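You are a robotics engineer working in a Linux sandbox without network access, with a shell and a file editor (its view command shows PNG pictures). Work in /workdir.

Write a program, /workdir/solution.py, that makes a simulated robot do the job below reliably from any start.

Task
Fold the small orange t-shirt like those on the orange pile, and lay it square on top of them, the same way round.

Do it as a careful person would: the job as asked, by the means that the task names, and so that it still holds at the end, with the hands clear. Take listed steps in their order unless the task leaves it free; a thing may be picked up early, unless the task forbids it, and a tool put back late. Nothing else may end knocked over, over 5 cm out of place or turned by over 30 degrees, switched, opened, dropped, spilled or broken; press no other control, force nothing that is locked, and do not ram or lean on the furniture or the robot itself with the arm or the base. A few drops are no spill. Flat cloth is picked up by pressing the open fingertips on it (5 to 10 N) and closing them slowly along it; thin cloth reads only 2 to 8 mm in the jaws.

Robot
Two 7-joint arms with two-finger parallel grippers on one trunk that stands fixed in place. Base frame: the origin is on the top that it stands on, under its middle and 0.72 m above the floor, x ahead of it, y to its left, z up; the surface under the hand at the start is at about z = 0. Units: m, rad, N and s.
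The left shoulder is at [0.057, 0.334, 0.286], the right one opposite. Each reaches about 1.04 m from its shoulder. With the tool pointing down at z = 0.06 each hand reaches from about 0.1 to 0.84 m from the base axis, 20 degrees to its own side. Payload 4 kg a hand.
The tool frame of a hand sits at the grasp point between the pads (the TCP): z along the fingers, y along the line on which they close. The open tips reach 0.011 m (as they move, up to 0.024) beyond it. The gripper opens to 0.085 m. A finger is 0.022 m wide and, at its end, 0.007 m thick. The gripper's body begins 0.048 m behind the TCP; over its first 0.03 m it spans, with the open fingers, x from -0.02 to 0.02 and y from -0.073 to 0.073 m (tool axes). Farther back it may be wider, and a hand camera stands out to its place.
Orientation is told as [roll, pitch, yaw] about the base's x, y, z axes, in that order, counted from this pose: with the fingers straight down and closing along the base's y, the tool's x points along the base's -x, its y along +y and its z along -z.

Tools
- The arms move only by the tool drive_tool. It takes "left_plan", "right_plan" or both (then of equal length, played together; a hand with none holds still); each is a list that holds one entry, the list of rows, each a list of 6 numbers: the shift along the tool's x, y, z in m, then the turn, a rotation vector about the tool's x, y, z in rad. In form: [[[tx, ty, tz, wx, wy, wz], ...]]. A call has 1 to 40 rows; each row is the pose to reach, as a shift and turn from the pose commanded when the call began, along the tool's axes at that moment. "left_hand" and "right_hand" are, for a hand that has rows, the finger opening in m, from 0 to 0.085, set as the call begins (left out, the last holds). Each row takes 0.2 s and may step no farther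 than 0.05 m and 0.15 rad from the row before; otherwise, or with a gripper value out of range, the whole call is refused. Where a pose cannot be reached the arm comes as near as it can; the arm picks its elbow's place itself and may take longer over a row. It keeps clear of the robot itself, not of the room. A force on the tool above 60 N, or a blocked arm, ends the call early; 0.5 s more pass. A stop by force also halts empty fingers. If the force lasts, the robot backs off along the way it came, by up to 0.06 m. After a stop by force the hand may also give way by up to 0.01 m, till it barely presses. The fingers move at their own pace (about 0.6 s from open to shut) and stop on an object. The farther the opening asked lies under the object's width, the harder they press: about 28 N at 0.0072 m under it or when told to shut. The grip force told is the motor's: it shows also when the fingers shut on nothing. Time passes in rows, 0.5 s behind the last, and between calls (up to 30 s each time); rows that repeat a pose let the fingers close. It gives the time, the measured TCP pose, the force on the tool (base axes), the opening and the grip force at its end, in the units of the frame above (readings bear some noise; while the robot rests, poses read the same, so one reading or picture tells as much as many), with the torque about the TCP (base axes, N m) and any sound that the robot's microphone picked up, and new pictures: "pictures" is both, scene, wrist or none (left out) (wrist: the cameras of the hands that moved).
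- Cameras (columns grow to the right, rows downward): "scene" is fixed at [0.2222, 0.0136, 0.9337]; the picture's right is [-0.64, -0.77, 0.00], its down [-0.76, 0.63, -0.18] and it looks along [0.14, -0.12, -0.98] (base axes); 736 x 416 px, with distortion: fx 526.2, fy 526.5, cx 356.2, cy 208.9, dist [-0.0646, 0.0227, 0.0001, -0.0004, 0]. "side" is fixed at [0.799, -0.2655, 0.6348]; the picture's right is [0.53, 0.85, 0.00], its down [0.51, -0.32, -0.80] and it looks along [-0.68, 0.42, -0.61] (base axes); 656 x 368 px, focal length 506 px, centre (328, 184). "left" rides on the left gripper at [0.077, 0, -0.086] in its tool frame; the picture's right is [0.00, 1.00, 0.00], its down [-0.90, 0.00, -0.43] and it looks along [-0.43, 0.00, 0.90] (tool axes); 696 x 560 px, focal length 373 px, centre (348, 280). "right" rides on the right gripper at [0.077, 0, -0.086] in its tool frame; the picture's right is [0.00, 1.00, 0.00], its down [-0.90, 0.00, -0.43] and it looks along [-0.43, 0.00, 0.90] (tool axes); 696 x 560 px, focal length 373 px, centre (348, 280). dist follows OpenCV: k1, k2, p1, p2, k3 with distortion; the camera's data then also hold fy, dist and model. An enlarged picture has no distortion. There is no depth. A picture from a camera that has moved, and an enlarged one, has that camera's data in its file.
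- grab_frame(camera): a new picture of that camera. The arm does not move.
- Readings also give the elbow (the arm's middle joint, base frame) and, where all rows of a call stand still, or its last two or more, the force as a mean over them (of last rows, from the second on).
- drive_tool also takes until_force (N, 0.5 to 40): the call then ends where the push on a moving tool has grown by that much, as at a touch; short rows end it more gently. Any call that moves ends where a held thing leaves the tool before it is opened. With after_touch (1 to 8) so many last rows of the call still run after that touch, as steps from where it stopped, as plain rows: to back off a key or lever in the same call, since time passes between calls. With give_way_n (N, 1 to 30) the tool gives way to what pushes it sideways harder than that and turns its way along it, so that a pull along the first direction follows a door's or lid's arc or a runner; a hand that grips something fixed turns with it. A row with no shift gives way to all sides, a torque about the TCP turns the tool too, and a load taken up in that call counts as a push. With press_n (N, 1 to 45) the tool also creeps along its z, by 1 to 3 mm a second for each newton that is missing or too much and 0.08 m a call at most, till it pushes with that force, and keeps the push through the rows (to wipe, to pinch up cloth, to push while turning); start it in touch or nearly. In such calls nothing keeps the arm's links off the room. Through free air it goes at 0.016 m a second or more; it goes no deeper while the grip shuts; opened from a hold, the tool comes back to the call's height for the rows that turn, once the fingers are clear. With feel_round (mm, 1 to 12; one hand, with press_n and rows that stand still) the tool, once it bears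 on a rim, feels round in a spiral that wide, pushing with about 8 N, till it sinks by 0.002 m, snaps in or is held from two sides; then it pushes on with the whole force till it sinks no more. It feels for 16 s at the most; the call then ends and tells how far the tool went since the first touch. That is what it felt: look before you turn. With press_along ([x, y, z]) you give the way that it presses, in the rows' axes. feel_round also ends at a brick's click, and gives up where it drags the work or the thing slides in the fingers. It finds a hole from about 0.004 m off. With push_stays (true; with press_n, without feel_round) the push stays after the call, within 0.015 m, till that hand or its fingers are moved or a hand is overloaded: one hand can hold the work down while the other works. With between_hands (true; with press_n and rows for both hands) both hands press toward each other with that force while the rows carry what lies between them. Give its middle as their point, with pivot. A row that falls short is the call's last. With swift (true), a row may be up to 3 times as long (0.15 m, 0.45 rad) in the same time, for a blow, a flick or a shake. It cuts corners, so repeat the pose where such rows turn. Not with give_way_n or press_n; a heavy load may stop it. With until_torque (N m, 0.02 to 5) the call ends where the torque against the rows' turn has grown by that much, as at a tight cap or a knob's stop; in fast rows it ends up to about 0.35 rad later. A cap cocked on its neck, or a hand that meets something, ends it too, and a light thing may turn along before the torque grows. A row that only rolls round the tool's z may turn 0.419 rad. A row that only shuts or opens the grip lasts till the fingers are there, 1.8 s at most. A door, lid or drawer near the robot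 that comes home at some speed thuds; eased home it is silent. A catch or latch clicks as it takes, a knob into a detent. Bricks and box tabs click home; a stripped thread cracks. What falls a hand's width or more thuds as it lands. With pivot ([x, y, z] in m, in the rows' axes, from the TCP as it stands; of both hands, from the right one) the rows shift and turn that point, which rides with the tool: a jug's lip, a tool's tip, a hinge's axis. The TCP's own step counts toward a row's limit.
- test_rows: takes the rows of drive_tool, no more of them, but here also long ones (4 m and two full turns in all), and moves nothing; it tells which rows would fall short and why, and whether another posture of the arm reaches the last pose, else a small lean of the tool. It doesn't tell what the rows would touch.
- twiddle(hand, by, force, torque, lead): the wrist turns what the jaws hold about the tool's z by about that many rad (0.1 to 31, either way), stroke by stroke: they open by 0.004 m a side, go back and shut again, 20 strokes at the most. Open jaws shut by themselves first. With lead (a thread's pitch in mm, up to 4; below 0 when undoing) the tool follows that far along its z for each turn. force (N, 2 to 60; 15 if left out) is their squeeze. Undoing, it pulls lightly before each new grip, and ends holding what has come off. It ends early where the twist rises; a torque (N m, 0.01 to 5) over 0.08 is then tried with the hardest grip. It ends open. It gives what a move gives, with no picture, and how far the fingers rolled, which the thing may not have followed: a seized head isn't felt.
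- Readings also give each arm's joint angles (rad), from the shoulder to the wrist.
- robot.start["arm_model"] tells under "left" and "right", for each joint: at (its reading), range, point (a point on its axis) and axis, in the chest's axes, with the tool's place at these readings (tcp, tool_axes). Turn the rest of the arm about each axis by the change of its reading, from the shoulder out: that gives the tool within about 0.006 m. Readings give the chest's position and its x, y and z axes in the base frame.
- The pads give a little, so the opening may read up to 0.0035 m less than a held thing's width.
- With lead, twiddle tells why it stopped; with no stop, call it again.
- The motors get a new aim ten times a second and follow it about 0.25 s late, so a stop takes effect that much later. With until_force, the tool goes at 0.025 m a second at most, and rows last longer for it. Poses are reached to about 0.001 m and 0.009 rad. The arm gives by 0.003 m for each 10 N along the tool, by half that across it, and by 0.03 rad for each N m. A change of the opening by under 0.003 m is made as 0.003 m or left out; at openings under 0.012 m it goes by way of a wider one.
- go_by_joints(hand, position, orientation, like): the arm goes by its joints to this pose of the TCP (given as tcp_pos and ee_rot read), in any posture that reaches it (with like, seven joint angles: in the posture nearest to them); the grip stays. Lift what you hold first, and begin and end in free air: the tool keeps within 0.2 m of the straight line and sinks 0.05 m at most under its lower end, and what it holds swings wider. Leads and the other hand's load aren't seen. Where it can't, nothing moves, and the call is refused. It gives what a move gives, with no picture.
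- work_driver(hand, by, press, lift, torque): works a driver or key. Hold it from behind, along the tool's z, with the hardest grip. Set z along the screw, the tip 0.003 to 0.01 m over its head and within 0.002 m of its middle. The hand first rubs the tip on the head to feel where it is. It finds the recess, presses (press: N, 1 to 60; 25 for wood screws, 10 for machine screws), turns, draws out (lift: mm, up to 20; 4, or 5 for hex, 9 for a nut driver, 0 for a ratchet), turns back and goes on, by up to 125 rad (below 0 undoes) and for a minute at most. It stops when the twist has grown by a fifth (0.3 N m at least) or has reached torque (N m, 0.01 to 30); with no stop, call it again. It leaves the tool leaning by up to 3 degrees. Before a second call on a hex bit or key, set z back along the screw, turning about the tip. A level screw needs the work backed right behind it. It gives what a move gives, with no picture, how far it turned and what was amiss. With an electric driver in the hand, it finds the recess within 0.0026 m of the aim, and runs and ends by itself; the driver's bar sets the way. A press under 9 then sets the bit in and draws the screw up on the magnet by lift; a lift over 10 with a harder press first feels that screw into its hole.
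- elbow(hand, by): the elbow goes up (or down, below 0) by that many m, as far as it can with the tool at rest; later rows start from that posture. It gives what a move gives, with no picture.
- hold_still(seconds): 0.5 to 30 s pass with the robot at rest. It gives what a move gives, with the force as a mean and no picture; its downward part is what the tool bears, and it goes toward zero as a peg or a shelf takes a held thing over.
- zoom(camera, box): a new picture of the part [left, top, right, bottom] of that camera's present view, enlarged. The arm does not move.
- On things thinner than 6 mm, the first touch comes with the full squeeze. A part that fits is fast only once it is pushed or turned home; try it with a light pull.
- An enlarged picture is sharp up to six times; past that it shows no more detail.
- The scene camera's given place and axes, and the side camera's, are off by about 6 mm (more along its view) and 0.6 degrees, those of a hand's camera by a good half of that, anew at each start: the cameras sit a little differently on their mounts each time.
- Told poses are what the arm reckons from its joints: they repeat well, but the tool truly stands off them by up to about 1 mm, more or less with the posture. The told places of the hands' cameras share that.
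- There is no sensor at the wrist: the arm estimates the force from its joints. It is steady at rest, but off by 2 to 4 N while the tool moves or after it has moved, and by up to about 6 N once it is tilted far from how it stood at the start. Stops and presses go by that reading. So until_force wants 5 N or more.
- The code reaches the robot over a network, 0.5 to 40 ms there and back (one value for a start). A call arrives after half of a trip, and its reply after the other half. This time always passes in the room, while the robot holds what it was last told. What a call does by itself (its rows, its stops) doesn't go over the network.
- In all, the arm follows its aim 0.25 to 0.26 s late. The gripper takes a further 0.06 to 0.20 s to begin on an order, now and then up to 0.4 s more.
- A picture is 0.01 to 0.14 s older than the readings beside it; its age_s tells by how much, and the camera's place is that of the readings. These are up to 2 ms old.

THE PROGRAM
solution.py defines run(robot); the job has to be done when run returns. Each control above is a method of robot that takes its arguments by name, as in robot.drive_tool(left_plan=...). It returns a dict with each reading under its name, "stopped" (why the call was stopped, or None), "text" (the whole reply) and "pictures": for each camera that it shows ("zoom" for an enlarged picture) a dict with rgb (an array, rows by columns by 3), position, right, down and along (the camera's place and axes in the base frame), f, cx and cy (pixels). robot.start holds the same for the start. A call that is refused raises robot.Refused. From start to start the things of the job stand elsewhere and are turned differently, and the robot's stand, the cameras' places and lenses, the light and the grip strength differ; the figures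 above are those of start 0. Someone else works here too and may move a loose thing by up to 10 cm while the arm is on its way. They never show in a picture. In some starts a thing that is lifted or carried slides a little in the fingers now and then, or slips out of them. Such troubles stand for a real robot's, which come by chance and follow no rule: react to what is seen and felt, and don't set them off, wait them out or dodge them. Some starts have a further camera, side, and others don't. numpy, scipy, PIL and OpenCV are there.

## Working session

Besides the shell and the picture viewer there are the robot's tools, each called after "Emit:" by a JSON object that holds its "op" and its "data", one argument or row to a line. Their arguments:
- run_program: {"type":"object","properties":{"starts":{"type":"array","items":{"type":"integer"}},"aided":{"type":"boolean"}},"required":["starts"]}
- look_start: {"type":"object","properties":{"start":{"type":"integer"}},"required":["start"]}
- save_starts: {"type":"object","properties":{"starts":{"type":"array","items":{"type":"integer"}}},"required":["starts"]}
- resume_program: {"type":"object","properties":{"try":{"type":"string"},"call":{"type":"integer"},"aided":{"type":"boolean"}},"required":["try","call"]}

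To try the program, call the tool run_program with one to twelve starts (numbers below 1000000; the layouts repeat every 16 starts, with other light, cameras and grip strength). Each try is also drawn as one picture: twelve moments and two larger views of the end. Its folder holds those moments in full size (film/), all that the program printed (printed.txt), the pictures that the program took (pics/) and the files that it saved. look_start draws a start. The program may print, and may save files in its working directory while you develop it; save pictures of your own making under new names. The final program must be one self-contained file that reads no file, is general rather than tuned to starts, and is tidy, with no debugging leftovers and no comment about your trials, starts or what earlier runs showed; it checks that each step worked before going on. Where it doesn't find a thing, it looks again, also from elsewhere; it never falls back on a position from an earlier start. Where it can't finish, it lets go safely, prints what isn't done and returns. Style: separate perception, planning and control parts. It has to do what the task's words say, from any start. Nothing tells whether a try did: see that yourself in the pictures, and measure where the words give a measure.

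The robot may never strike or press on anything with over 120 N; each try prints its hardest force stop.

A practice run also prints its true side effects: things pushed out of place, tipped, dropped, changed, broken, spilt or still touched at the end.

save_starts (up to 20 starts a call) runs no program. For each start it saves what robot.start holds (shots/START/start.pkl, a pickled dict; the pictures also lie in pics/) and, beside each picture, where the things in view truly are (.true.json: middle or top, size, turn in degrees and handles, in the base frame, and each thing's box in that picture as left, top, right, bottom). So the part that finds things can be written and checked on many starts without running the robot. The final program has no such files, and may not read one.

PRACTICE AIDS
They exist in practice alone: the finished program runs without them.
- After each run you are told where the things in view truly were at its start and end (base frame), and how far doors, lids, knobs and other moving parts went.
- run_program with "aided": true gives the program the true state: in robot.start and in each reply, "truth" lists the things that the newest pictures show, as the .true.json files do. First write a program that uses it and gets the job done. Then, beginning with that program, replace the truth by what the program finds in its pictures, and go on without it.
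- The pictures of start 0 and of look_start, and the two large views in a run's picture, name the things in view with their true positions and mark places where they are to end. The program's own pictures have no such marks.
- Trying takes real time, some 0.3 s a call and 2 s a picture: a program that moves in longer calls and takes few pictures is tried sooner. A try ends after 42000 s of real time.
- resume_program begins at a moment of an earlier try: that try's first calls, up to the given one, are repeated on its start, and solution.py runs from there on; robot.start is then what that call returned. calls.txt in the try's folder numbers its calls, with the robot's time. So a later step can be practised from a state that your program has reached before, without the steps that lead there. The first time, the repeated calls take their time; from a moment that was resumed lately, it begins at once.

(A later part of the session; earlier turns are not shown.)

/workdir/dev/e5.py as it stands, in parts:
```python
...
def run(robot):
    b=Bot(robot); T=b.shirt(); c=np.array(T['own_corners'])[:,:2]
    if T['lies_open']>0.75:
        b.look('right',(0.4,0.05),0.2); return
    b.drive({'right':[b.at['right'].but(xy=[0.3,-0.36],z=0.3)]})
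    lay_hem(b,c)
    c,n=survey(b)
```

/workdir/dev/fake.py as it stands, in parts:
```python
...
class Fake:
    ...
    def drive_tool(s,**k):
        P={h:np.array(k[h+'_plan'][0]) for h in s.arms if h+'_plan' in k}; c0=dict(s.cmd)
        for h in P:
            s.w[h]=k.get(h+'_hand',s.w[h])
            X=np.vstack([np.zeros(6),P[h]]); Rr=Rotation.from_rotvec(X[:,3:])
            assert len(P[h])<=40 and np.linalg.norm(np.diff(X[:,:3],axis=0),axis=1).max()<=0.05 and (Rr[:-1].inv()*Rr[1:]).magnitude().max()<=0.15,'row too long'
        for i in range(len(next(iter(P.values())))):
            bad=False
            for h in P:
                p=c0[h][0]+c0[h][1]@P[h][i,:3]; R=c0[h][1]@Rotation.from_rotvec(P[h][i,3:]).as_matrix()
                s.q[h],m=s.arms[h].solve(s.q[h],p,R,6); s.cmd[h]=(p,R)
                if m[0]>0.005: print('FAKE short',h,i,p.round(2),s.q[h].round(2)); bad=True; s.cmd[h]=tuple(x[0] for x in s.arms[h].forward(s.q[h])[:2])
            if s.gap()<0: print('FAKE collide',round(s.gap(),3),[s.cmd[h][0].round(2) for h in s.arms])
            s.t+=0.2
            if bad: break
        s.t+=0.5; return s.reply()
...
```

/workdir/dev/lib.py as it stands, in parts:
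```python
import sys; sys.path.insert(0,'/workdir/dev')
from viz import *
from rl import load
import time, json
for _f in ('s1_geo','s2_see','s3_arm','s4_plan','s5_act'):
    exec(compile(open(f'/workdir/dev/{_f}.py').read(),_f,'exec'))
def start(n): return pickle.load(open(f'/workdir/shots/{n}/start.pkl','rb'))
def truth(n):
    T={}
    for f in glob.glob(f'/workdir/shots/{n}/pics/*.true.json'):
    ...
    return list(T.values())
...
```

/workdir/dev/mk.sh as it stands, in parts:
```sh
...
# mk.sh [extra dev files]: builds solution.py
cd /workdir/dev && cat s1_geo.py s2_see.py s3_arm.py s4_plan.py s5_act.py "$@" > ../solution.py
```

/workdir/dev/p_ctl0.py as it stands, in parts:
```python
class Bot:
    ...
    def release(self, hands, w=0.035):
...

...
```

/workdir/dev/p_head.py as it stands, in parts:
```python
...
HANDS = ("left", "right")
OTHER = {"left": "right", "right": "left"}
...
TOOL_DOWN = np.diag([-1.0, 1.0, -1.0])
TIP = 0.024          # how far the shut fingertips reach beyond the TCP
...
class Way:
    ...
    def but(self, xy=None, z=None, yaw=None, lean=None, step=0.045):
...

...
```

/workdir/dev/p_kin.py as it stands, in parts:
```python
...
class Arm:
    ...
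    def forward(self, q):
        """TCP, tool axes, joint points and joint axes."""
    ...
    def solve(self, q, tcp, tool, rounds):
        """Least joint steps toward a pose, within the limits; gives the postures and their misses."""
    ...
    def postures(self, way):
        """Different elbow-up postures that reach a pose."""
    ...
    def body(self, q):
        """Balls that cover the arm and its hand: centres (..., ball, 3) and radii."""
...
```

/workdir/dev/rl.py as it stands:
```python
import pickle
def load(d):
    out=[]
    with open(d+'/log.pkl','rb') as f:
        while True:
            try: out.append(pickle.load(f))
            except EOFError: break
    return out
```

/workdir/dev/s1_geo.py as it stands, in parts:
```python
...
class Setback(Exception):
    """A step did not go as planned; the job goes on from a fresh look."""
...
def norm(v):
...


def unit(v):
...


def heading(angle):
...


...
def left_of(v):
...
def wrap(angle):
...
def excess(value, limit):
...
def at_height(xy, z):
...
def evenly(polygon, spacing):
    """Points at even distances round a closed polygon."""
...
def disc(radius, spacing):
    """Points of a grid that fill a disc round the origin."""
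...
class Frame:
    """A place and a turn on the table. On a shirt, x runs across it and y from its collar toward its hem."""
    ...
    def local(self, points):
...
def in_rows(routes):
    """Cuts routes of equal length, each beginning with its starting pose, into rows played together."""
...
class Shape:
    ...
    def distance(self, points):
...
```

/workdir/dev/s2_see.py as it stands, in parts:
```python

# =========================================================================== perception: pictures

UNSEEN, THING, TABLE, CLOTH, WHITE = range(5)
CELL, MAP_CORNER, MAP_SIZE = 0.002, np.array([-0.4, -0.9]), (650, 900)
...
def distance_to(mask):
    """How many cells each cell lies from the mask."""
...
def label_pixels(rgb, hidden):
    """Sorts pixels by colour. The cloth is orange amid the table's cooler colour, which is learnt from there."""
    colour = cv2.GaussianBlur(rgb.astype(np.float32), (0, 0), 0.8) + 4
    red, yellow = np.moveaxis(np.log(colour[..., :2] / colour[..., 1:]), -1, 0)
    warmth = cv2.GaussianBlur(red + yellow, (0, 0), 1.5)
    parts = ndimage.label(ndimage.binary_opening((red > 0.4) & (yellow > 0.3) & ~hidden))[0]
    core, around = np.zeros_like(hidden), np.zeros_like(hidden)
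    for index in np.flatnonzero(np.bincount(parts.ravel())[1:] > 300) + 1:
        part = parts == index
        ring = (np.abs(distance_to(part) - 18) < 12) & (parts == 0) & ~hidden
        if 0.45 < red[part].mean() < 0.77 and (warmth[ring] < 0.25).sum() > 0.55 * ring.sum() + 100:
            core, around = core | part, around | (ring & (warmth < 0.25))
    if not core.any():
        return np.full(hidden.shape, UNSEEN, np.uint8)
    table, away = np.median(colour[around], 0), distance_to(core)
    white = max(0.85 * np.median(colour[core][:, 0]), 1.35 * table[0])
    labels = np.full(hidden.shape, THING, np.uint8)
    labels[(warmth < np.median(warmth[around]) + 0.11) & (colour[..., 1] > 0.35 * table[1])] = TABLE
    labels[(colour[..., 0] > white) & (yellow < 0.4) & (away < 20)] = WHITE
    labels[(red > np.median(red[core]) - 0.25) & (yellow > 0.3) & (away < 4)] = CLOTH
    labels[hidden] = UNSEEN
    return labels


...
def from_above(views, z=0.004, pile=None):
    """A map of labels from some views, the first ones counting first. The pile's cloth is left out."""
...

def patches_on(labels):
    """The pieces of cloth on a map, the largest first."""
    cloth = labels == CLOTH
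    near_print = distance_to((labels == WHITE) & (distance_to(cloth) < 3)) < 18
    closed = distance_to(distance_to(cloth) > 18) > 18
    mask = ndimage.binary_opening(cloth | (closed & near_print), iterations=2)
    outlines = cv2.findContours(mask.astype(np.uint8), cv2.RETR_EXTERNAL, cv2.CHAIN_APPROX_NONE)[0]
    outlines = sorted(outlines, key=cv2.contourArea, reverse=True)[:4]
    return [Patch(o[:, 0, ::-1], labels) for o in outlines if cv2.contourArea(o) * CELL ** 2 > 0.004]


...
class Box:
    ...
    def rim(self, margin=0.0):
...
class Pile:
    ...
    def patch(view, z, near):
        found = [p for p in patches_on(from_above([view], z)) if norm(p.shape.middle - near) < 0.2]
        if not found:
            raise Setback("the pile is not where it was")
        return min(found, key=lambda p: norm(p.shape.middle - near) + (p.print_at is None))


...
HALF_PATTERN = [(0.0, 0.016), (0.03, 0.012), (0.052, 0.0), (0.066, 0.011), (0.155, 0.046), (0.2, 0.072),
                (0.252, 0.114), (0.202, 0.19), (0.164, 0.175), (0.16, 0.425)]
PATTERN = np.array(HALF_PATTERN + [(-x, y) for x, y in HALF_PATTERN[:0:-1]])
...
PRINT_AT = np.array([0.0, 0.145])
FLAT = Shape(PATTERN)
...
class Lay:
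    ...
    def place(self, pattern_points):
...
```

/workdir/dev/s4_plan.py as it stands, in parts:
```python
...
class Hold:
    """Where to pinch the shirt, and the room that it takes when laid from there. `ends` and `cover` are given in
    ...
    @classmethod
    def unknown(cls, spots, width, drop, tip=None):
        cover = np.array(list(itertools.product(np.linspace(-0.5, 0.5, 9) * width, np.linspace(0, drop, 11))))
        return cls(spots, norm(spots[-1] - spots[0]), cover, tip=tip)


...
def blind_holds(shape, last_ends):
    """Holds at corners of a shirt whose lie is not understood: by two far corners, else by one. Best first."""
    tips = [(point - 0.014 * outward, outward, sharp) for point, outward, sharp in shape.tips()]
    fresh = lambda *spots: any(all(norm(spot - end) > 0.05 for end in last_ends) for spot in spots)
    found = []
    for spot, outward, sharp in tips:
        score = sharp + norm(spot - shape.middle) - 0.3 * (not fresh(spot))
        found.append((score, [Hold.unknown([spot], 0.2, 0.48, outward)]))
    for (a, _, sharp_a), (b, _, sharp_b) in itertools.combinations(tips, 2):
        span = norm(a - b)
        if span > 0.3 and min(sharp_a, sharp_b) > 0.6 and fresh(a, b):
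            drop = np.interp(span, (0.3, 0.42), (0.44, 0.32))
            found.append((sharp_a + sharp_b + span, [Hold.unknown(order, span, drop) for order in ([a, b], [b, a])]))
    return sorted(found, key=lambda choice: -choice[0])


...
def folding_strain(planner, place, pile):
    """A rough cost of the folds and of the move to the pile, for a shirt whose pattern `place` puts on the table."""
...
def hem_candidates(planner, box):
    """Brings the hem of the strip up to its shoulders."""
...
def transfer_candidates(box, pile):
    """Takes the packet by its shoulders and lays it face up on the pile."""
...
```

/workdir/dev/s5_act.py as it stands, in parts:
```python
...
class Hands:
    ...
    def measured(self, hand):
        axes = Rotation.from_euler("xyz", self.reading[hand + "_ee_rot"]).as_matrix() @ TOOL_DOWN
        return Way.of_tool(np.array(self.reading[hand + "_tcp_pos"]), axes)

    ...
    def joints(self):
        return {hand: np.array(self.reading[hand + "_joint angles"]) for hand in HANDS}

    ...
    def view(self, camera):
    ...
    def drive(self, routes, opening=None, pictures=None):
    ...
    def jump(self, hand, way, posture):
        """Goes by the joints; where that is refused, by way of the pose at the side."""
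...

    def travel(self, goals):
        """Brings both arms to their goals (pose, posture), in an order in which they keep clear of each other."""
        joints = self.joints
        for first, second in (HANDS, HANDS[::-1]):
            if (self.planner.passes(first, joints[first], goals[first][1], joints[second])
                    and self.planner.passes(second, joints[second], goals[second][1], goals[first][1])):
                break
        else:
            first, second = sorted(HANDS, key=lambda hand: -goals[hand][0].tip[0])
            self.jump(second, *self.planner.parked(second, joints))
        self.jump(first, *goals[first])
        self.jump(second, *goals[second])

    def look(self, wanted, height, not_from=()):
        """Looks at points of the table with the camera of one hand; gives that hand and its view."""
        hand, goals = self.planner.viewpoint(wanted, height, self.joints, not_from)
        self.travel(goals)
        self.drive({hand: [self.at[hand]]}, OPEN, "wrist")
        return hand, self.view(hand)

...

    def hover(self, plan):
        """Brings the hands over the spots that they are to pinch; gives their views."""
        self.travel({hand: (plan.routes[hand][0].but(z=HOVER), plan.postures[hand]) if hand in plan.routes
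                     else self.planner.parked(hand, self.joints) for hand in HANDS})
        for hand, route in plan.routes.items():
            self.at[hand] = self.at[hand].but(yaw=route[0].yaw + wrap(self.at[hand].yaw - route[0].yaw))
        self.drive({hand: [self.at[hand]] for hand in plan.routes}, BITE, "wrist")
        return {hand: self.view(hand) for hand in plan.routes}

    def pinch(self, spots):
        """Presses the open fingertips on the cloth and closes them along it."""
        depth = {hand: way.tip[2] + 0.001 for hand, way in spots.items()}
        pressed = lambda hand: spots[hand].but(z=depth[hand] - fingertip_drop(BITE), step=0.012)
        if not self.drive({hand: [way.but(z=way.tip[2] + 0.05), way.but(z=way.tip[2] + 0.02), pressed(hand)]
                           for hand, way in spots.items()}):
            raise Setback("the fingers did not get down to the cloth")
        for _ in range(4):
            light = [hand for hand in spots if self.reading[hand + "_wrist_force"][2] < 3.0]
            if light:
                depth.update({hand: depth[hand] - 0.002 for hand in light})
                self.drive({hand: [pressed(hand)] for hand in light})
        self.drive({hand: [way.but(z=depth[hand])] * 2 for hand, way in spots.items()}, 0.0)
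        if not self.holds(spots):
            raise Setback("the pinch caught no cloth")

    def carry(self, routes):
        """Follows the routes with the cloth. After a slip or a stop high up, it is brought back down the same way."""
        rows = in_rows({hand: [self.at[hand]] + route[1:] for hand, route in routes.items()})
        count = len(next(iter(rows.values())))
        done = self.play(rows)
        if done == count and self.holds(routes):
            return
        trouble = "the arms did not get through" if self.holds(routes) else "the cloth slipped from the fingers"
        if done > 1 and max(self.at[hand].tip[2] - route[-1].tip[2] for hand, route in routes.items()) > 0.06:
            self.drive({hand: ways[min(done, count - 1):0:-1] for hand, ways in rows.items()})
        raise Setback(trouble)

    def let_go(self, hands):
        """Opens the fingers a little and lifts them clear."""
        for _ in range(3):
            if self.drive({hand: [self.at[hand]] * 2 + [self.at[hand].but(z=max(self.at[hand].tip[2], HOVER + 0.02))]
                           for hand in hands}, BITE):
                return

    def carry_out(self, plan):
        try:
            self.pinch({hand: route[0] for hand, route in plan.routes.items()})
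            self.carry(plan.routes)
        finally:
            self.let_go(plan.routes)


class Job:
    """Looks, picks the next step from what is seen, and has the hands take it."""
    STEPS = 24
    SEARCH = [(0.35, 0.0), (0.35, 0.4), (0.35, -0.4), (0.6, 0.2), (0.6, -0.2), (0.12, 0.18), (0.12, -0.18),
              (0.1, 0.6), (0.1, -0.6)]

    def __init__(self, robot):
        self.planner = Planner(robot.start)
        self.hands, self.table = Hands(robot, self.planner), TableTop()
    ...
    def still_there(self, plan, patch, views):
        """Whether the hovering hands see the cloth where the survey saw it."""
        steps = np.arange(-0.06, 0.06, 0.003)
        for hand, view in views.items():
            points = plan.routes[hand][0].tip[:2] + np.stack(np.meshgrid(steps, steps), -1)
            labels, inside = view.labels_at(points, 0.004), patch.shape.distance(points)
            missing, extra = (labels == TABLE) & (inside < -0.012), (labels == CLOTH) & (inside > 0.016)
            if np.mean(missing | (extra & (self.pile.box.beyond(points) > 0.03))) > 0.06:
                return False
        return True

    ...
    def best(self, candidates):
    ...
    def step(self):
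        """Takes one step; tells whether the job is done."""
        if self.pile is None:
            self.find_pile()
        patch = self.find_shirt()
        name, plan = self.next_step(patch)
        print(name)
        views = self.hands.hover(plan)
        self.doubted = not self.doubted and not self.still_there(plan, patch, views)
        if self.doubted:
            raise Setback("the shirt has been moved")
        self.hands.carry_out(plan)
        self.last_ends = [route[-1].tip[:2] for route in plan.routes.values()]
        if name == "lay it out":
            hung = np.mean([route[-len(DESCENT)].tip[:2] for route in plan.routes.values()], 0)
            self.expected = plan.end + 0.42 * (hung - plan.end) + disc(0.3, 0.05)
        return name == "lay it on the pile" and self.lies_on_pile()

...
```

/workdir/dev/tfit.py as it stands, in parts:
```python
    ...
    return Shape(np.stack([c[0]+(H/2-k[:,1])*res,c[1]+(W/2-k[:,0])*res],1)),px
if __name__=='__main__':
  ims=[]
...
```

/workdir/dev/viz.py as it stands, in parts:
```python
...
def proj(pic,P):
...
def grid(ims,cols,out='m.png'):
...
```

View /workdir/m.png

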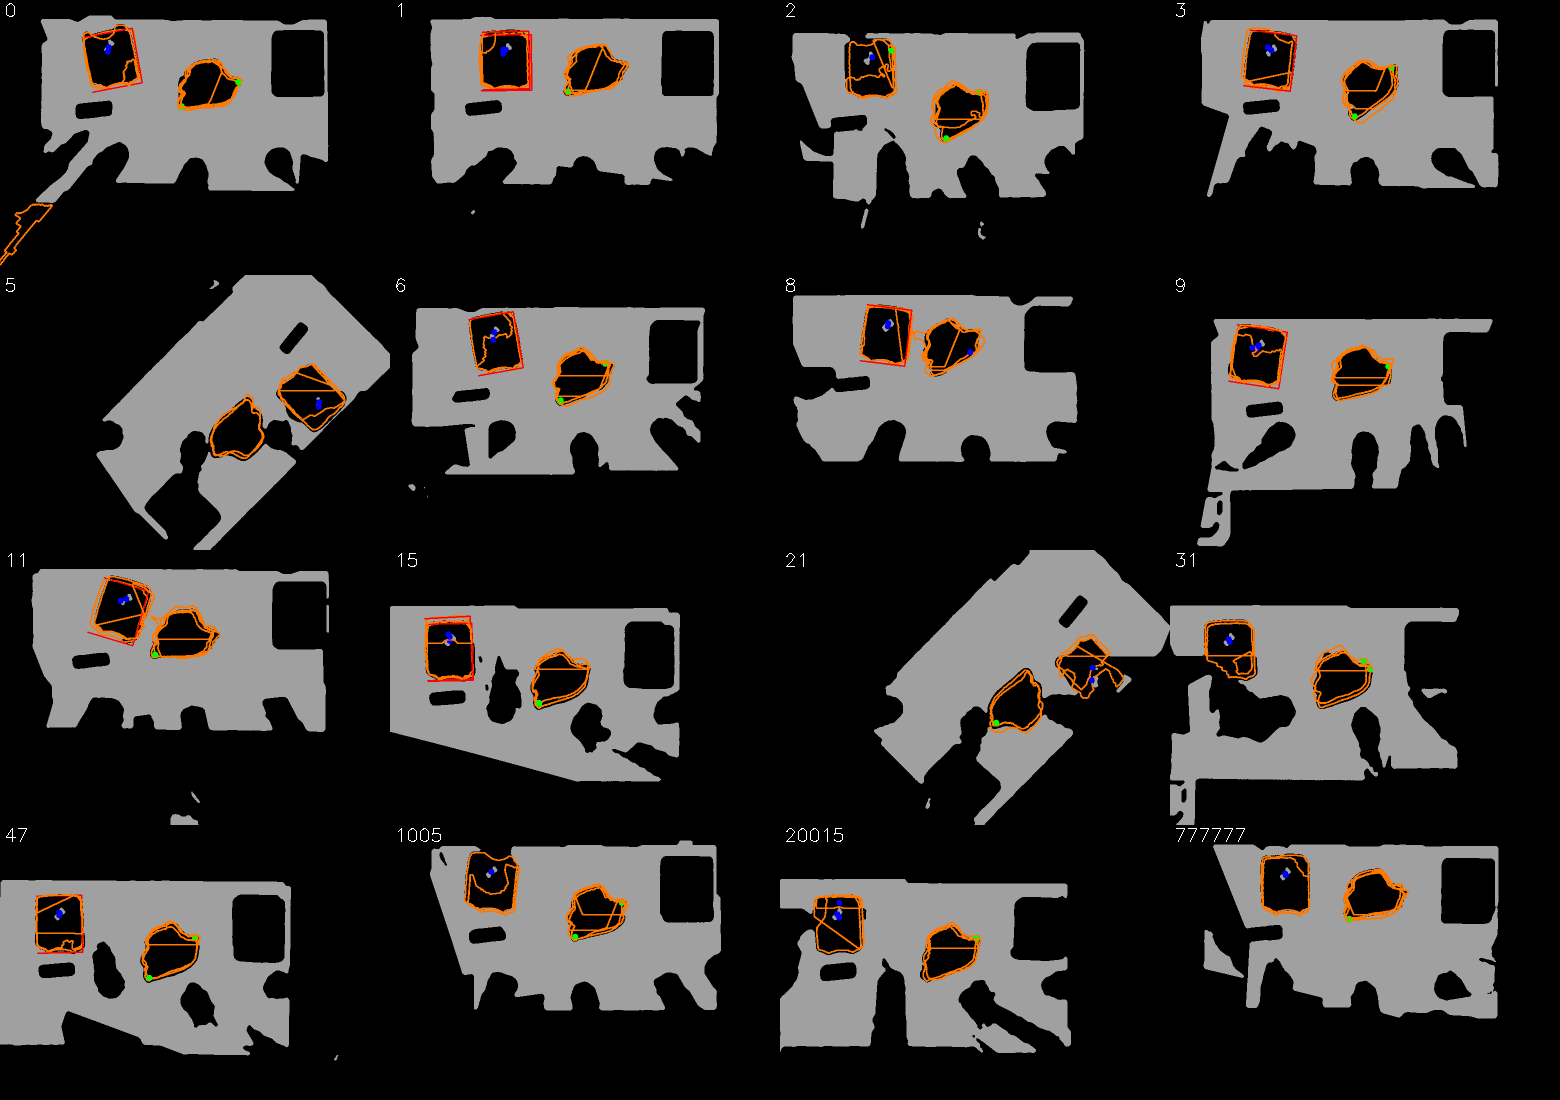

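```bash
cd /workdir/dev && python3 - <<'E'
s=open('s2_see.py').read()
s=s.replace('''    white = max(0.85 * np.median(colour[core][:, 0]), 1.35 * table[0])
''','''    white = (colour[..., 0] > max(0.85 * np.median(colour[core][:, 0]), 1.35 * table[0])) & (yellow < 0.4)
    white = ndimage.binary_opening(white & (red > np.median(red[around]) + 0.1))
''').replace("labels[(colour[..., 0] > white) & (yellow < 0.4) & (away < 20)] = WHITE","labels[white & (away < 20)] = WHITE")
s=s.replace('''def patches_on(labels):
    """The pieces of cloth on a map, the largest first."""''','''def patches_on(labels, parted=False):
    """The pieces of cloth on a map, the largest first. With `parted`, those that only touch count as two."""''')
s=s.replace('''    mask = ndimage.binary_opening(cloth | (closed & near_print), iterations=2)
''','''    mask = ndimage.binary_opening(ndimage.binary_fill_holes(cloth | (closed & near_print)), iterations=2)
    if parted:
        cores = ndimage.label(distance_to(~mask) > 0.06 / CELL)[0]
        nearest = cores[tuple(ndimage.distance_transform_edt(cores == 0, return_indices=True)[1])]
        mask &= ndimage.maximum_filter(nearest, 3) == ndimage.minimum_filter(nearest, 3)
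''')
s=s.replace("patches_on(from_above([view], z)) if","patches_on(from_above([view], z), parted=True) if")
open('s2_see.py','w').write(s)
E
cat > sim.py <<'E'
"""dry run with a rough cloth (projective dynamics, no self-collision) and flat-shaded pictures"""
from lib import *
import scipy.sparse as sp, scipy.sparse.linalg as sl, os
from scipy.spatial import Delaunay
class Cloth:
    def __init__(s,c,rng):
        P=np.vstack([PATTERN,[p for p in evenly(PATTERN,0.024) if norm(PATTERN-p).min()>0.012],[p for p in (disc(.36,.024)+[0,.21]) if FLAT.distance(p)<-0.012]])
        T=Delaunay(P).simplices; T=T[FLAT.distance(P[T].mean(1))<-0.002]; s.P,s.T=P,T
        E={}
        for t in T:
            for k in range(3): E.setdefault(tuple(sorted((t[k],t[(k+1)%3]))),[]).append(t[(k+2)%3])
        e=np.array(list(E)); n=len(P); s.l=norm(P[e[:,0]]-P[e[:,1]])
        s.D=sp.csr_matrix((np.tile([1.,-1],len(e)),(np.repeat(np.arange(len(e)),2),e.ravel())),(len(e),n)); s.Dt=s.D.T.tocsr()
        B=[]
        for (a,b),o in E.items():
            if len(o)==2:
                i=[a,b]+o; w=np.linalg.svd(np.vstack([P[i].T,np.ones(4)]))[2][-1]; r=np.zeros(n); r[i]=w; B.append(r)
        B=sp.csr_matrix(np.array(B)); s.k=60.; s.A=(sp.eye(n)+s.k*s.Dt@s.D+0.12*B.T@B).tocsc()
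        s.pins={}; s.fac(); s.order=np.zeros(n); s.t=0; s.bed=lambda x:0*x[:,0]
        q=Frame((0,0),rng.uniform(0,6.3)).place(P-[0,.21]); s.x=np.c_[q[:,0]*.3+.03*np.sin(q[:,1]*25)+c[0],.04*np.sin(q[:,0]*30)+c[1],q[:,1]+.3]; s.v=0*s.x
        for _ in range(250): s.step({})
        s.x[:,:2]+=c-s.x[:,:2].mean(0)
    def fac(s):
        w=np.zeros(len(s.P))
        for i,_ in s.pins.values(): w[i]=300
        s.w=w; s.lu=sl.splu((s.A+sp.diags(w)).tocsc())
    def step(s,tips,dt=0.02):
        y=s.x+s.v*dt*0.8-[0,0,9.8*dt*dt]; x=s.x+s.v*dt*0.5; goal=0*x; bed=s.bed(s.x); f=getattr(s,'f',0*x)
        for h,(i,off) in s.pins.items(): goal[i]=tips[h][0]+off@tips[h][1].T
        for _ in range(6):
            d=s.D@x; d*=(s.l/np.maximum(norm(d),1e-6))[:,None]
            x=s.lu.solve(y+f+s.k*(s.Dt@d)+s.w[:,None]*goal)
            f[:,2]=np.maximum(0,f[:,2]+1.5*(bed-x[:,2])); f[:,:2]+=1.5*(s.x-x)[:,:2]; f[:,:2]*=np.minimum(1,0.7*f[:,2]/(norm(f[:,:2])+1e-9))[:,None]
        s.f=f; s.v=(x-s.x)/dt; s.x=x; s.t+=dt; up=x[:,2]>bed+0.02; s.order[up]=s.t
class Refused(Exception): pass
class Sim:
    Refused=Refused
    def __init__(s,n,seed=0):
        s.start=start(n); T=truth(n); s.T=T; s.rng=np.random.default_rng(n+100*seed); s.pl=Planner(s.start); s.arms=s.pl.arms
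        s.q={h:np.array(s.start[h+'_joint angles']) for h in HANDS}; s.w=dict.fromkeys(HANDS,0.085); s.t=0; s.n=n; s.warn=[]
        s.cmd={h:tuple(x[0] for x in s.arms[h].forward(s.q[h][None])[:2]) for h in HANDS}
        g=lambda k:[t for t in T if k in t['name']]
        s.cloth=Cloth(np.array(g('small')[0]['centre'][:2]),s.rng)
        lay=n%16; s.tab=Frame({2:(-.05,.1),6:(-.05,.05),14:(-.05,.05),8:(0,.1),9:(-.1,0),15:(-.15,.15)}.get(lay,(0,0)),0)
        if lay==5: s.tab=Frame(np.array([0.449,-0.40])-Frame((0,0),-2.356).place([.265,.4]),-2.356)
        s.piles=[]
        for t in sorted(g('folded'),key=lambda t:t['centre'][2]):
            a=np.radians(t['yaw']); a=a if left_of(heading(a))@s.tab.axes[0]>0 else a+np.pi
            s.piles.append(Frame(Frame(t['centre'][:2],a).place([0,-.1145]),a))
        s.cloth.bed=lambda x:0.042*np.clip(1-(np.abs(s.piles[-1].local(x[:,:2])-[0,.1145])-[.1,.12]).max(1)/.02,0,1)
        s.things=[(Frame(s.tab.place([.435,-.4]),s.tab.angle),(.095,.125),.04,(150,145,130)),(Frame(s.tab.place([.265,.4]),s.tab.angle),(.021,.067),.03,(190,140,72))]
        s.start['pictures']={c:s.render(p) for c,p in s.start['pictures'].items()}
    def render(s,p):
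        p={k:v for k,v in p.items() if k not in('dist','fy')}; H,W=p['rgb'].shape[:2]; im=np.zeros((H,W,3),'u1'); im[:]=(130,110,55)
        def poly(P,col):
            u,v=proj(p,P)
            if u.min()>-9000 and np.abs([u,v]).max()<2e4: cv2.fillPoly(im,[np.round(np.c_[u,v]*4).astype('i4')],col,shift=2)
        for x in np.arange(-.1,.57,.068):
            for y in np.arange(-.53,.64,.118): poly(at_height(s.tab.place([[x,y],[x+.068,y],[x+.068,y+.118],[x,y+.118]]),0),(135,160,155))
        for f,(a,b),z,col in s.things: poly(at_height(f.place([[-a,-b],[a,-b],[a,b],[-a,b]]),z),col)
        K=[([[0,0],[sx*.032,0],[0,sy*.042]],(250,245,230) if sx*sy>0 else (90,120,140)) for sx in(1,-1) for sy in(1,-1)]
        half=HALF_PATTERN[:4]+[(.0945,.022),(.0945,.229)]
        for f,z in zip(s.piles,(.02,.042)):
            poly(at_height(f.place(half+[(-x,y) for x,y in half[::-1]]),z),(225,120,55))
            for k,col in K: poly(at_height(f.place(k+PRINT_AT),z),col)
        c=s.cloth; X=c.x.copy(); X[:,2]=np.maximum(X[:,2],c.bed(X))+0.004+0.015*(c.bed(X)>.03)
        for t in c.T[np.argsort(c.order[c.T].mean(1)+100*excess((c.x[:,2]-c.bed(X))[c.T].mean(1),0.02))]:
            m=c.P[t].mean(0)-PRINT_AT; col=(225,120,55); cr=lambda A:left_of((A[1]-A[0])[:2])@(A[2]-A[0])[:2]
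            if abs(m[0])/.036+abs(m[1])/.046<1 and cr(X[t])*cr(c.P[t])<0: col=(250,245,230) if m[0]*m[1]>0 else (90,120,140)
            poly(X[t],col)
        return {**p,'rgb':im}
    def cam(s,h):
        p,R=s.cmd[h]; A=EYE_AXES/norm(EYE_AXES)[:,None]@R.T
        return s.render(dict(rgb=np.zeros((560,696,3)),position=p+R@EYE,right=A[0],down=A[1],along=A[2],f=373,cx=348,cy=280))
    def reply(s,pics=()):
        r={'stopped':None,'time_s':s.t,'text':'','pictures':{h:s.cam(h) for h in pics}}
        for h in HANDS:
            p,R=s.cmd[h]; r[h+'_tcp_pos']=p.tolist(); r[h+'_ee_rot']=Rotation.from_matrix(R@TOOL_DOWN).as_euler('xyz').tolist(); r[h+'_joint angles']=s.q[h].tolist()
            r[h+'_width']=0.004 if h in s.cloth.pins else s.w[h]; r[h+'_wrist_force']=[0,0,8.]
        return r
    def tips(s): return {h:(p+R[:,2]*TIP,R) for h,(p,R) in s.cmd.items()}
    def check(s):
        g=least_gap(*s.arms['left'].body(s.q['left']),*s.arms['right'].body(s.q['right']))
        if g<0: s.warn.append(f'collide {g:.3f}')
    def drive_tool(s,**k):
        P={h:np.array(k[h+'_plan'][0]) for h in HANDS if h+'_plan' in k}; c0=dict(s.cmd); c=s.cloth
        for h in P:
            w=k.get(h+'_hand',s.w[h]); tip,R=s.tips()[h]
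            if w>0.01 and h in c.pins: del c.pins[h]; c.fac()
            if w==0 and s.w[h]>0:
                d=norm(c.x[:,:2]-tip[:2]); i=[]
                for j in np.argsort(d):
                    if d[j]<0.022 and all(norm(c.P[j]-c.P[o])>0.035 for o in i): i.append(j)
                if i: c.pins[h]=(np.array(i),np.c_[c.x[i,:2]-tip[:2],np.zeros(len(i))]@R); c.fac()
            s.w[h]=w; X=np.vstack([np.zeros(6),P[h]]); Rr=Rotation.from_rotvec(X[:,3:])
            assert len(P[h])<=40 and norm(np.diff(X[:,:3],axis=0)).max()<=0.05 and (Rr[:-1].inv()*Rr[1:]).magnitude().max()<=0.15,'row too long'
        for i in range(len(next(iter(P.values())))):
            bad=False; t0=s.tips()
            for h in P:
                p=c0[h][0]+c0[h][1]@P[h][i,:3]; R=c0[h][1]@Rotation.from_rotvec(P[h][i,3:]).as_matrix()
                q,m=s.arms[h].solve(s.q[h][None],p,R,5); s.q[h]=q[0]; s.cmd[h]=(p,R)
                if m[0]>0.005: s.warn.append(f'short {h} {p.round(2)}'); bad=True; s.cmd[h]=tuple(x[0] for x in s.arms[h].forward(q)[:2])
            s.check(); s.t+=0.2; t1=s.tips()
            if c.pins or np.abs(c.v).max()>0.02:
                for a in np.arange(1,11)/10: c.step({h:(t0[h][0]+a*(t1[h][0]-t0[h][0]),t1[h][1]) for h in HANDS})
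            if bad: break
        s.t+=0.5; return s.reply(P if k.get('pictures') else ())
    def go_by_joints(s,hand,position,orientation,like):
        s.cmd[hand]=(np.array(position),Rotation.from_euler('xyz',orientation).as_matrix()@TOOL_DOWN); q0=s.q[hand]; s.t+=1+3*np.abs(like-q0).max()
        for a in np.linspace(0,1,12): s.q[hand]=q0+a*(like-q0); s.check()
        return s.reply()
if __name__=='__main__':
    import io,contextlib,traceback
    for n in map(int,sys.argv[2:]):
        t=time.time(); r=Sim(n); job=Job(r); job.STEPS=int(sys.argv[1]); ims=[]; ns=job.next_step
        def spy(patch):
            t1=time.time(); name,plan=ns(patch); im=np.repeat((job.table.field>0)[...,None]*np.uint8(160),3,2); px=lambda p:((np.asarray(p)[...,:2]-MAP_CORNER)/CELL)[...,::-1].astype('i4')
            cv2.fillPoly(im,[px(patch.shape.outline)],(0,120,255)); cv2.polylines(im,[px(job.pile.box.rim())],True,(0,0,255),2)
            if patch.print_at is not None: cv2.circle(im,tuple(px(patch.print_at).tolist()),9,(255,255,255),-1)
            for h,rt in plan.routes.items():
                col=(0,255,0) if h=='left' else (255,0,0); cv2.polylines(im,[px([w.tip for w in rt])],False,col,3); cv2.circle(im,tuple(px(rt[0].tip).tolist()),7,col,-1)
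            im=cv2.resize(np.ascontiguousarray(im[::-1,::-1][130:530,170:720]),None,fx=.36,fy=.36,interpolation=cv2.INTER_AREA)
            cv2.putText(im,f'{n} {name[-10:]} {plan.cost:.1f} {time.time()-t1:.0f}s',(2,140),0,.4,(0,255,255),1); ims.append(im); return name,plan
        job.next_step=spy; out=io.StringIO()
        with contextlib.redirect_stdout(out):
            try: ok=job.run()
            except Exception: ok='EXC '+traceback.format_exc()[-700:]
        L=out.getvalue().splitlines()
        print(n,ok,f'sim {r.t:.0f} cpu {time.time()-t:.0f}',' '.join(l if l.startswith(('setback','pile')) else l.split()[-1] for l in L),r.warn[:3],flush=True)
        if ims: grid(ims,job.STEPS,f'/tmp/sim_{n}.png')
E
export OMP_NUM_THREADS=1 OPENBLAS_NUM_THREADS=1; (timeout 550 python3 sim.py 9 0 &  timeout 550 python3 sim.py 9 1; wait)
```

```text
0 False sim 252 cpu 30 out out out out out out out out out []
1 False sim 308 cpu 43 out out out out out out out out out ['collide -0.026', 'collide -0.026']
```

```bash
cd /workdir/dev && cat > stack.py <<'E'
import sys,cv2,numpy as np
ims=[cv2.imread(f'/tmp/sim_{n}.png') for n in sys.argv[1:]]; ims=[i for i in ims if i is not None]
cv2.imwrite('/workdir/m.png',np.vstack(ims))
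E
python3 stack.py 0 1
```

```text
(no output)
```

View /workdir/m.png

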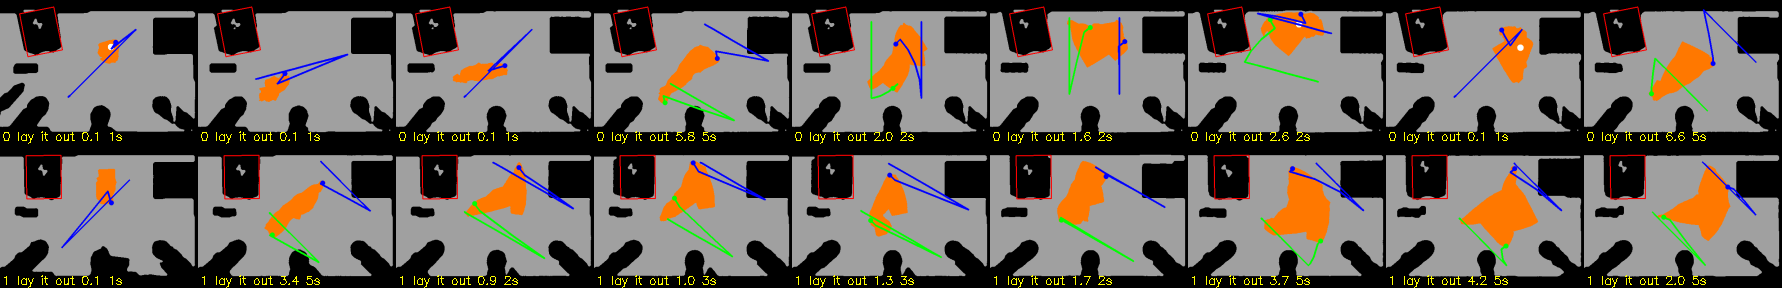

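```bash
cd /workdir/dev && python3 - <<'E'
def sub(f,*pairs):
    s=open(f).read()
    for a,b in zip(pairs[::2],pairs[1::2]):
        assert s.count(a)==1,(f,a,s.count(a)); s=s.replace(a,b)
    open(f,'w').write(s)
open('ed.py','w').write('''def sub(f,*pairs):
    s=open(f).read()
    for a,b in zip(pairs[::2],pairs[1::2]):
        assert s.count(a)==1,(f,a,s.count(a)); s=s.replace(a,b)
    open(f,'w').write(s)
def swap(f,a,b,new):
    s=open(f).read(); i=s.index(a); j=s.index(b,i+1) if b else len(s); open(f,'w').write(s[:i]+new+s[j:])
''')
from ed import *
swap('s3_arm.py','class Plan:','class Planner:','''class Plan:
    """Routes for the hands, and the postures in which to begin them. Each route runs: clear of the other hand,
    over the spot, pinch, ..., release, up, clear of the other hand."""

    def __init__(self, cost, routes, postures):
        self.cost, self.postures = cost, postures
        self.approach, self.over, self.pinch, self.release = (
            {hand: route[k] for hand, route in routes.items()} for k in (0, 1, 2, -3))
        self.carry = {hand: route[3:-2] for hand, route in routes.items()}
        self.retreat = {hand: route[-2:] for hand, route in routes.items()}


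''')
sub('s3_arm.py','''        whole = {hand: [route[0].but(z=HOVER)] * 2 + route + [route[-1].but(z=route[-1].tip[2] + HOVER)]
                 for hand, route in routes.items()}
        rows, choices = in_rows(whole), []
''','''        routes = {hand: self.rising(hand, routes, 0)[::-1] + route + self.rising(hand, routes, -1)
                  for hand, route in routes.items()}
        rows, choices = in_rows({hand: route[:1] + route for hand, route in routes.items()}), []
''','''    def plan(self, routes, joints):''','''    def rising(self, hand, routes, end):
        """The poses over one end of a hand's route: straight above it, and from there clear of the other hand."""
        above = routes[hand][end].but(z=HOVER + excess(routes[hand][end].tip[2], 0.03))
        if len(routes) == 1:
            return [above, above]
        apart = (above.tip - routes[OTHER[hand]][end].tip)[:2]
        clear = above.but(xy=above.tip[:2] + unit(apart) * excess(0.3, norm(apart)) / 2)
        return [above, clear.but(lean=self.arms[hand].lean_at(clear.tip))]

    def plan(self, routes, joints):''',"2 * norm(route[0].lean)","2 * norm(route[2].lean)")
swap('s3_arm.py','    def passes(',None,'''    def sequence(self, goals, joints):
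        """Moves (hand, pose, posture) that bring both arms to their goals and keep them clear of each other."""
        aside = {hand: self.parked(hand, joints) for hand in HANDS}
        found = []
        for parked in ((), HANDS[:1], HANDS[1:], HANDS, HANDS[::-1]):
            for order in (HANDS, HANDS[::-1]):
                moves = [(hand, *aside[hand]) for hand in parked] + [(hand, *goals[hand]) for hand in order]
                now, gap = dict(joints), 0.02
                for hand, _, posture in moves:
                    track = now[hand] + np.linspace(0, 1, 20)[2:, None] * (posture - now[hand])
                    other = self.arms[OTHER[hand]].body(now[OTHER[hand]])
                    gap = min(gap, least_gap(*self.arms[hand].body(track), *other).min())
                    now[hand] = posture
                found.append((0.003 * len(parked) - gap, moves))
        return min(found, key=lambda choice: choice[0])[1]
''')
swap('s5_act.py','    def travel(','    def look(','''    def travel(self, goals):
        for move in self.planner.sequence(goals, self.joints):
            self.jump(*move)

''')
swap('s5_act.py','    def hover(','    def pinch(','''    def hover(self, plan):
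        """Brings the hands over the spots that they are to pinch; gives their views."""
        self.travel({hand: (plan.approach[hand], plan.postures[hand]) if hand in plan.approach
                     else self.planner.parked(hand, self.joints) for hand in HANDS})
        for hand, way in plan.over.items():
            self.at[hand] = self.at[hand].but(yaw=way.yaw + wrap(self.at[hand].yaw - way.yaw))
        if not self.drive({hand: [way] for hand, way in plan.over.items()}, BITE, "wrist"):
            raise Setback("the hands did not get over the cloth")
        return {hand: self.view(hand) for hand in plan.over}

''')
sub('s5_act.py',"[self.at[hand]] + route[1:] for","[self.at[hand]] + route for",
"plan.routes[hand][0].tip[:2] + np.stack","plan.pinch[hand].tip[:2] + np.stack",
"[route[-1].tip[:2] for route in plan.routes.values()]\n","[way.tip[:2] for way in plan.release.values()]\n",
'''for route in plan.routes.values()], 0)
            self.expected = plan.end + 0.42 * (hung - plan.end) + disc(0.3, 0.05)''','''for route in plan.carry.values()], 0)
            self.expected = 0.58 * np.mean(self.last_ends, 0) + 0.42 * hung + disc(0.28, 0.05)''')
swap('s5_act.py','    def let_go(','class Job:','''    def let_go(self, hands):
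        """Opens the fingers a little and lifts them clear, from wherever they are."""
        for _ in range(3):
            if self.drive({hand: [self.at[hand]] * 2 + [self.at[hand].but(z=max(self.at[hand].tip[2], HOVER))]
                           for hand in hands}, BITE):
                return

    def carry_out(self, plan):
        try:
            self.pinch(plan.pinch)
            self.carry(plan.carry)
        except (Setback, self.robot.Refused):
            self.let_go(plan.pinch)
            raise
        if not self.drive({hand: [self.at[hand]] * 2 + ways for hand, ways in plan.retreat.items()}, BITE):
            self.let_go(plan.pinch)


''')
sub('s4_plan.py','''    def unknown(cls, spots, width, drop, tip=None):
        cover = np.array(list(itertools.product(np.linspace(-0.5, 0.5, 9) * width, np.linspace(0, drop, 11))))
''','''    def unknown(cls, spots, widths, drop, tip=None):
        """The cloth is taken to cover a trapezium with these widths at the hands and at its tail."""
        cover = np.array([(across * np.interp(share, (0, 1), widths), share * drop)
                          for across in np.linspace(-0.5, 0.5, 9) for share in np.linspace(0, 1, 11)])
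''',"Hold.unknown([spot], 0.2, 0.48, outward)","Hold.unknown([spot], (0.1, 0.28), 0.48, outward)",
'''            found.append((sharp_a + sharp_b + span, [Hold.unknown(order, span, drop) for order in ([a, b], [b, a])]))''',
'''            found.append((sharp_a + sharp_b + span,
                          [Hold.unknown(order, (span, 0.2), drop) for order in ([a, b], [b, a])]))''')
sub('sim.py',"if d[j]<0.022 and all(","if d[j]<0.022 and not(i and s.single) and all(","name,plan=ns(patch);","name,plan=ns(patch); r.single=name=='lay it out';",
"for h,rt in plan.routes.items():","for h,rt in {h:[plan.pinch[h]]+plan.carry[h] for h in plan.pinch}.items():",
"        s.start['pictures']={c:","""        if os.environ.get('FLAT'):
            c=s.cloth; P=c.P-[0,.21]; n_=heading(s.rng.uniform(0,6.3)); P=P-2*np.maximum(0,P@n_-0.08)[:,None]*n_
            c.x=at_height(Frame((.3,-.08) if lay==5 else (.33+s.tab.origin[0]*.6,-.05+s.tab.origin[1]),s.rng.uniform(0,6.3)).place((P-P.mean(0))*[s.rng.choice([-1,1]),1]),0.); c.v*=0
        s.start['pictures']={c:""")
E
export OMP_NUM_THREADS=1 OPENBLAS_NUM_THREADS=1 FLAT=1; (timeout 550 python3 sim.py 9 0 2 8 9 &  timeout 550 python3 sim.py 9 1 5 11 15; wait); python3 stack.py 0 1 2 5 8 9 11 15
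```

```text
1 False sim 360 cpu 61 out out out out out out out out out []
0 False sim 611 cpu 93 setback: the pile was not found setback: the pile was not found setback: the pile was not found setback: the pile was not found setback: the pile was not found setback: the pile was not found setback: the pile was not found setback: the pile was not found setback: the pile was not found []
5 False sim 321 cpu 33 out out out out out out side side in ['collide -0.033', 'collide -0.006']
11 False sim 337 cpu 36 out out out out out out out out out []
2 False sim 488 cpu 85 setback: the pile was not found setback: the pile was not found setback: the pile was not found setback: the pile was not found setback: the pile was not found setback: the pile was not found setback: the pile was not found setback: the pile was not found setback: the pile was not found []
15 False sim 547 cpu 97 setback: the pile was not found setback: the pile was not found setback: the pile was not found setback: the pile was not found setback: the pile was not found setback: the pile was not found setback: the pile was not found setback: the pile was not found setback: the pile was not found []
8 False sim 320 cpu 60 out out out side side up out out out []
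9 False sim 375 cpu 125 out out out out out out out out out [][ WARN:0@0.019] global loadsave.cpp:275 findDecoder imread_('/tmp/sim_2.png'): can't open/read file: check file path/integrity
[ WARN:0@0.034] global loadsave.cpp:275 findDecoder imread_('/tmp/sim_15.png'): can't open/read file: check file path/integrity
```

View /workdir/m.png

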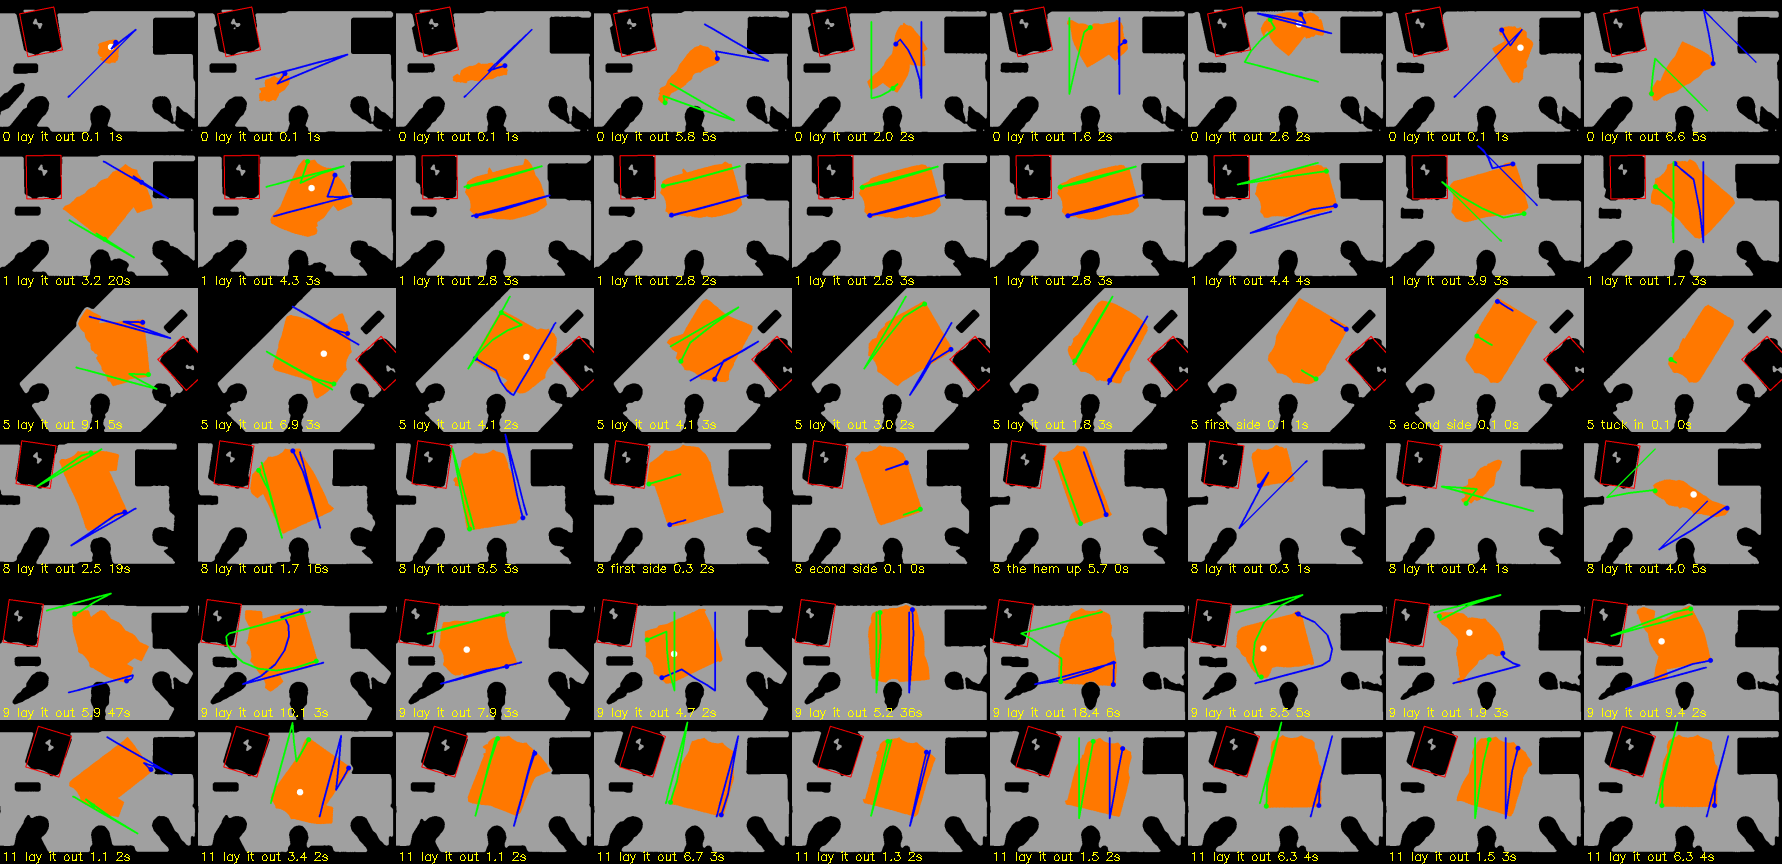

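```bash
cd /workdir/dev && cat > t3.py <<'E'
from sim import *
class B:
    def __init__(s,f,l): s.frame,s.length,s.width=f,l,0.189
class P: pass
for n in map(int,sys.argv[1:]):
    r=Sim(n); pl=r.pl; pile=P(); pile.box=B(r.piles[-1],0.229); pile.top=0.042
    c={5:(0.25,-0.02),15:(0.25,0.08),9:(0.28,-0.03)}.get(n%16,(0.34,-0.03+r.tab.origin[1]))
    out=[]
    for deg in (-120,-90,-60,-30,0,30,60,90,120,180):
        a=np.radians(deg)+np.pi/2; f=Frame(Frame(c,a).place([0,-.21]),a)
        g=lambda p:'  - ' if p is None else f'{p.cost:4.1f}'
        out.append(f'{deg}: {folding_strain(pl,f.place,pile):.1f}|{g(pl.best(hem_candidates(pl,B(f,.425)),r.q))}|{g(pl.best(transfer_candidates(B(f,.222),pile),r.q))}')
    print(n,'  '.join(out),flush=True)
E
export OMP_NUM_THREADS=1 OPENBLAS_NUM_THREADS=1; python3 t3.py 0 2 3 8 & python3 t3.py 9 15 5 7; wait
```

```text
0 -120: 4.7| 0.4|  -   -90: 2.1|  - |  -   -60: 4.1| 0.6| 0.5  -30: 1.2|  - | 0.4  0: 0.1| 7.8| 0.4  30: 3.2|  - | 0.4  60: 2.5| 0.8| 0.8  90: 3.5|  - |  -   120: 3.1| 0.3|  -   180: 12.6| 1.0|  - 
9 -120: 12.4| 0.7|  -   -90: 6.5|  - |  -   -60: 9.8| 7.2| 1.9  -30: 9.8|  - | 0.5  0: 2.2|  - | 0.5  30: 13.4|  - | 0.6  60: 6.5| 1.9|  -   90: 10.2| 2.8|  -   120: 6.9| 4.8|  -   180: 14.1| 5.3|  - 
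2 -120: 3.4| 4.3|  -   -90: 6.8|  - |  -   -60: 5.1| 0.8| 1.9  -30: 5.5|  - | 0.4  0: 2.1|  - | 0.4  30: 0.8|  - | 0.4  60: 7.6| 2.2| 0.5  90: 5.1|  - |  -   120: 6.8| 0.5|  -   180: 12.7| 5.3|  - 
15 -120: 10.7|  - |  -   -90: 21.5|  - |  -   -60: 14.1| 8.5| 3.6  -30: 17.3|  - | 0.5  0: 12.4|  - | 0.4  30: 12.8|  - | 0.4  60: 21.1|  - |  -   90: 14.3|  - |  -   120: 17.5| 0.7|  -   180: 19.3|  - |  - 
3 -120: 4.9| 0.4|  -   -90: 2.4|  - |  -   -60: 4.4| 0.6| 0.5  -30: 1.5|  - | 0.4  0: 0.4| 7.8| 0.4  30: 3.5|  - | 0.4  60: 2.8| 0.8| 0.9  90: 3.8|  - |  -   120: 3.4| 0.3|  -   180: 12.9| 1.0|  - 
5 -120: 11.3| 5.3|  -   -90: 5.3|  - |  -   -60: 14.0|  - |  -   -30: 24.7|  - |  -   0: 14.0|  - |  -   30: 28.5|  - |  -   60: 11.6| 2.8|  -   90: 10.3| 5.9|  -   120: 6.9|  - |  -   180: 3.6|  - |  - 
8 -120: 3.0| 4.4|  -   -90: 6.0|  - |  -   -60: 4.1| 0.8| 0.5  -30: 4.7|  - | 0.3  0: 1.4|  - | 0.3  30: 0.3|  - | 0.2  60: 6.7| 2.3| 0.4  90: 4.1| 0.7|  -   120: 6.0| 0.5|  -   180: 12.2| 3.8|  - 
7 -120: 4.7| 0.4|  -   -90: 2.2|  - |  -   -60: 4.2| 0.6| 0.4  -30: 1.3|  - | 0.4  0: 0.2| 7.8| 0.4  30: 3.3|  - | 0.4  60: 2.6| 0.8| 0.9  90: 3.6|  - |  -   120: 3.1| 0.3|  -   180: 12.7| 1.0|  - 
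```

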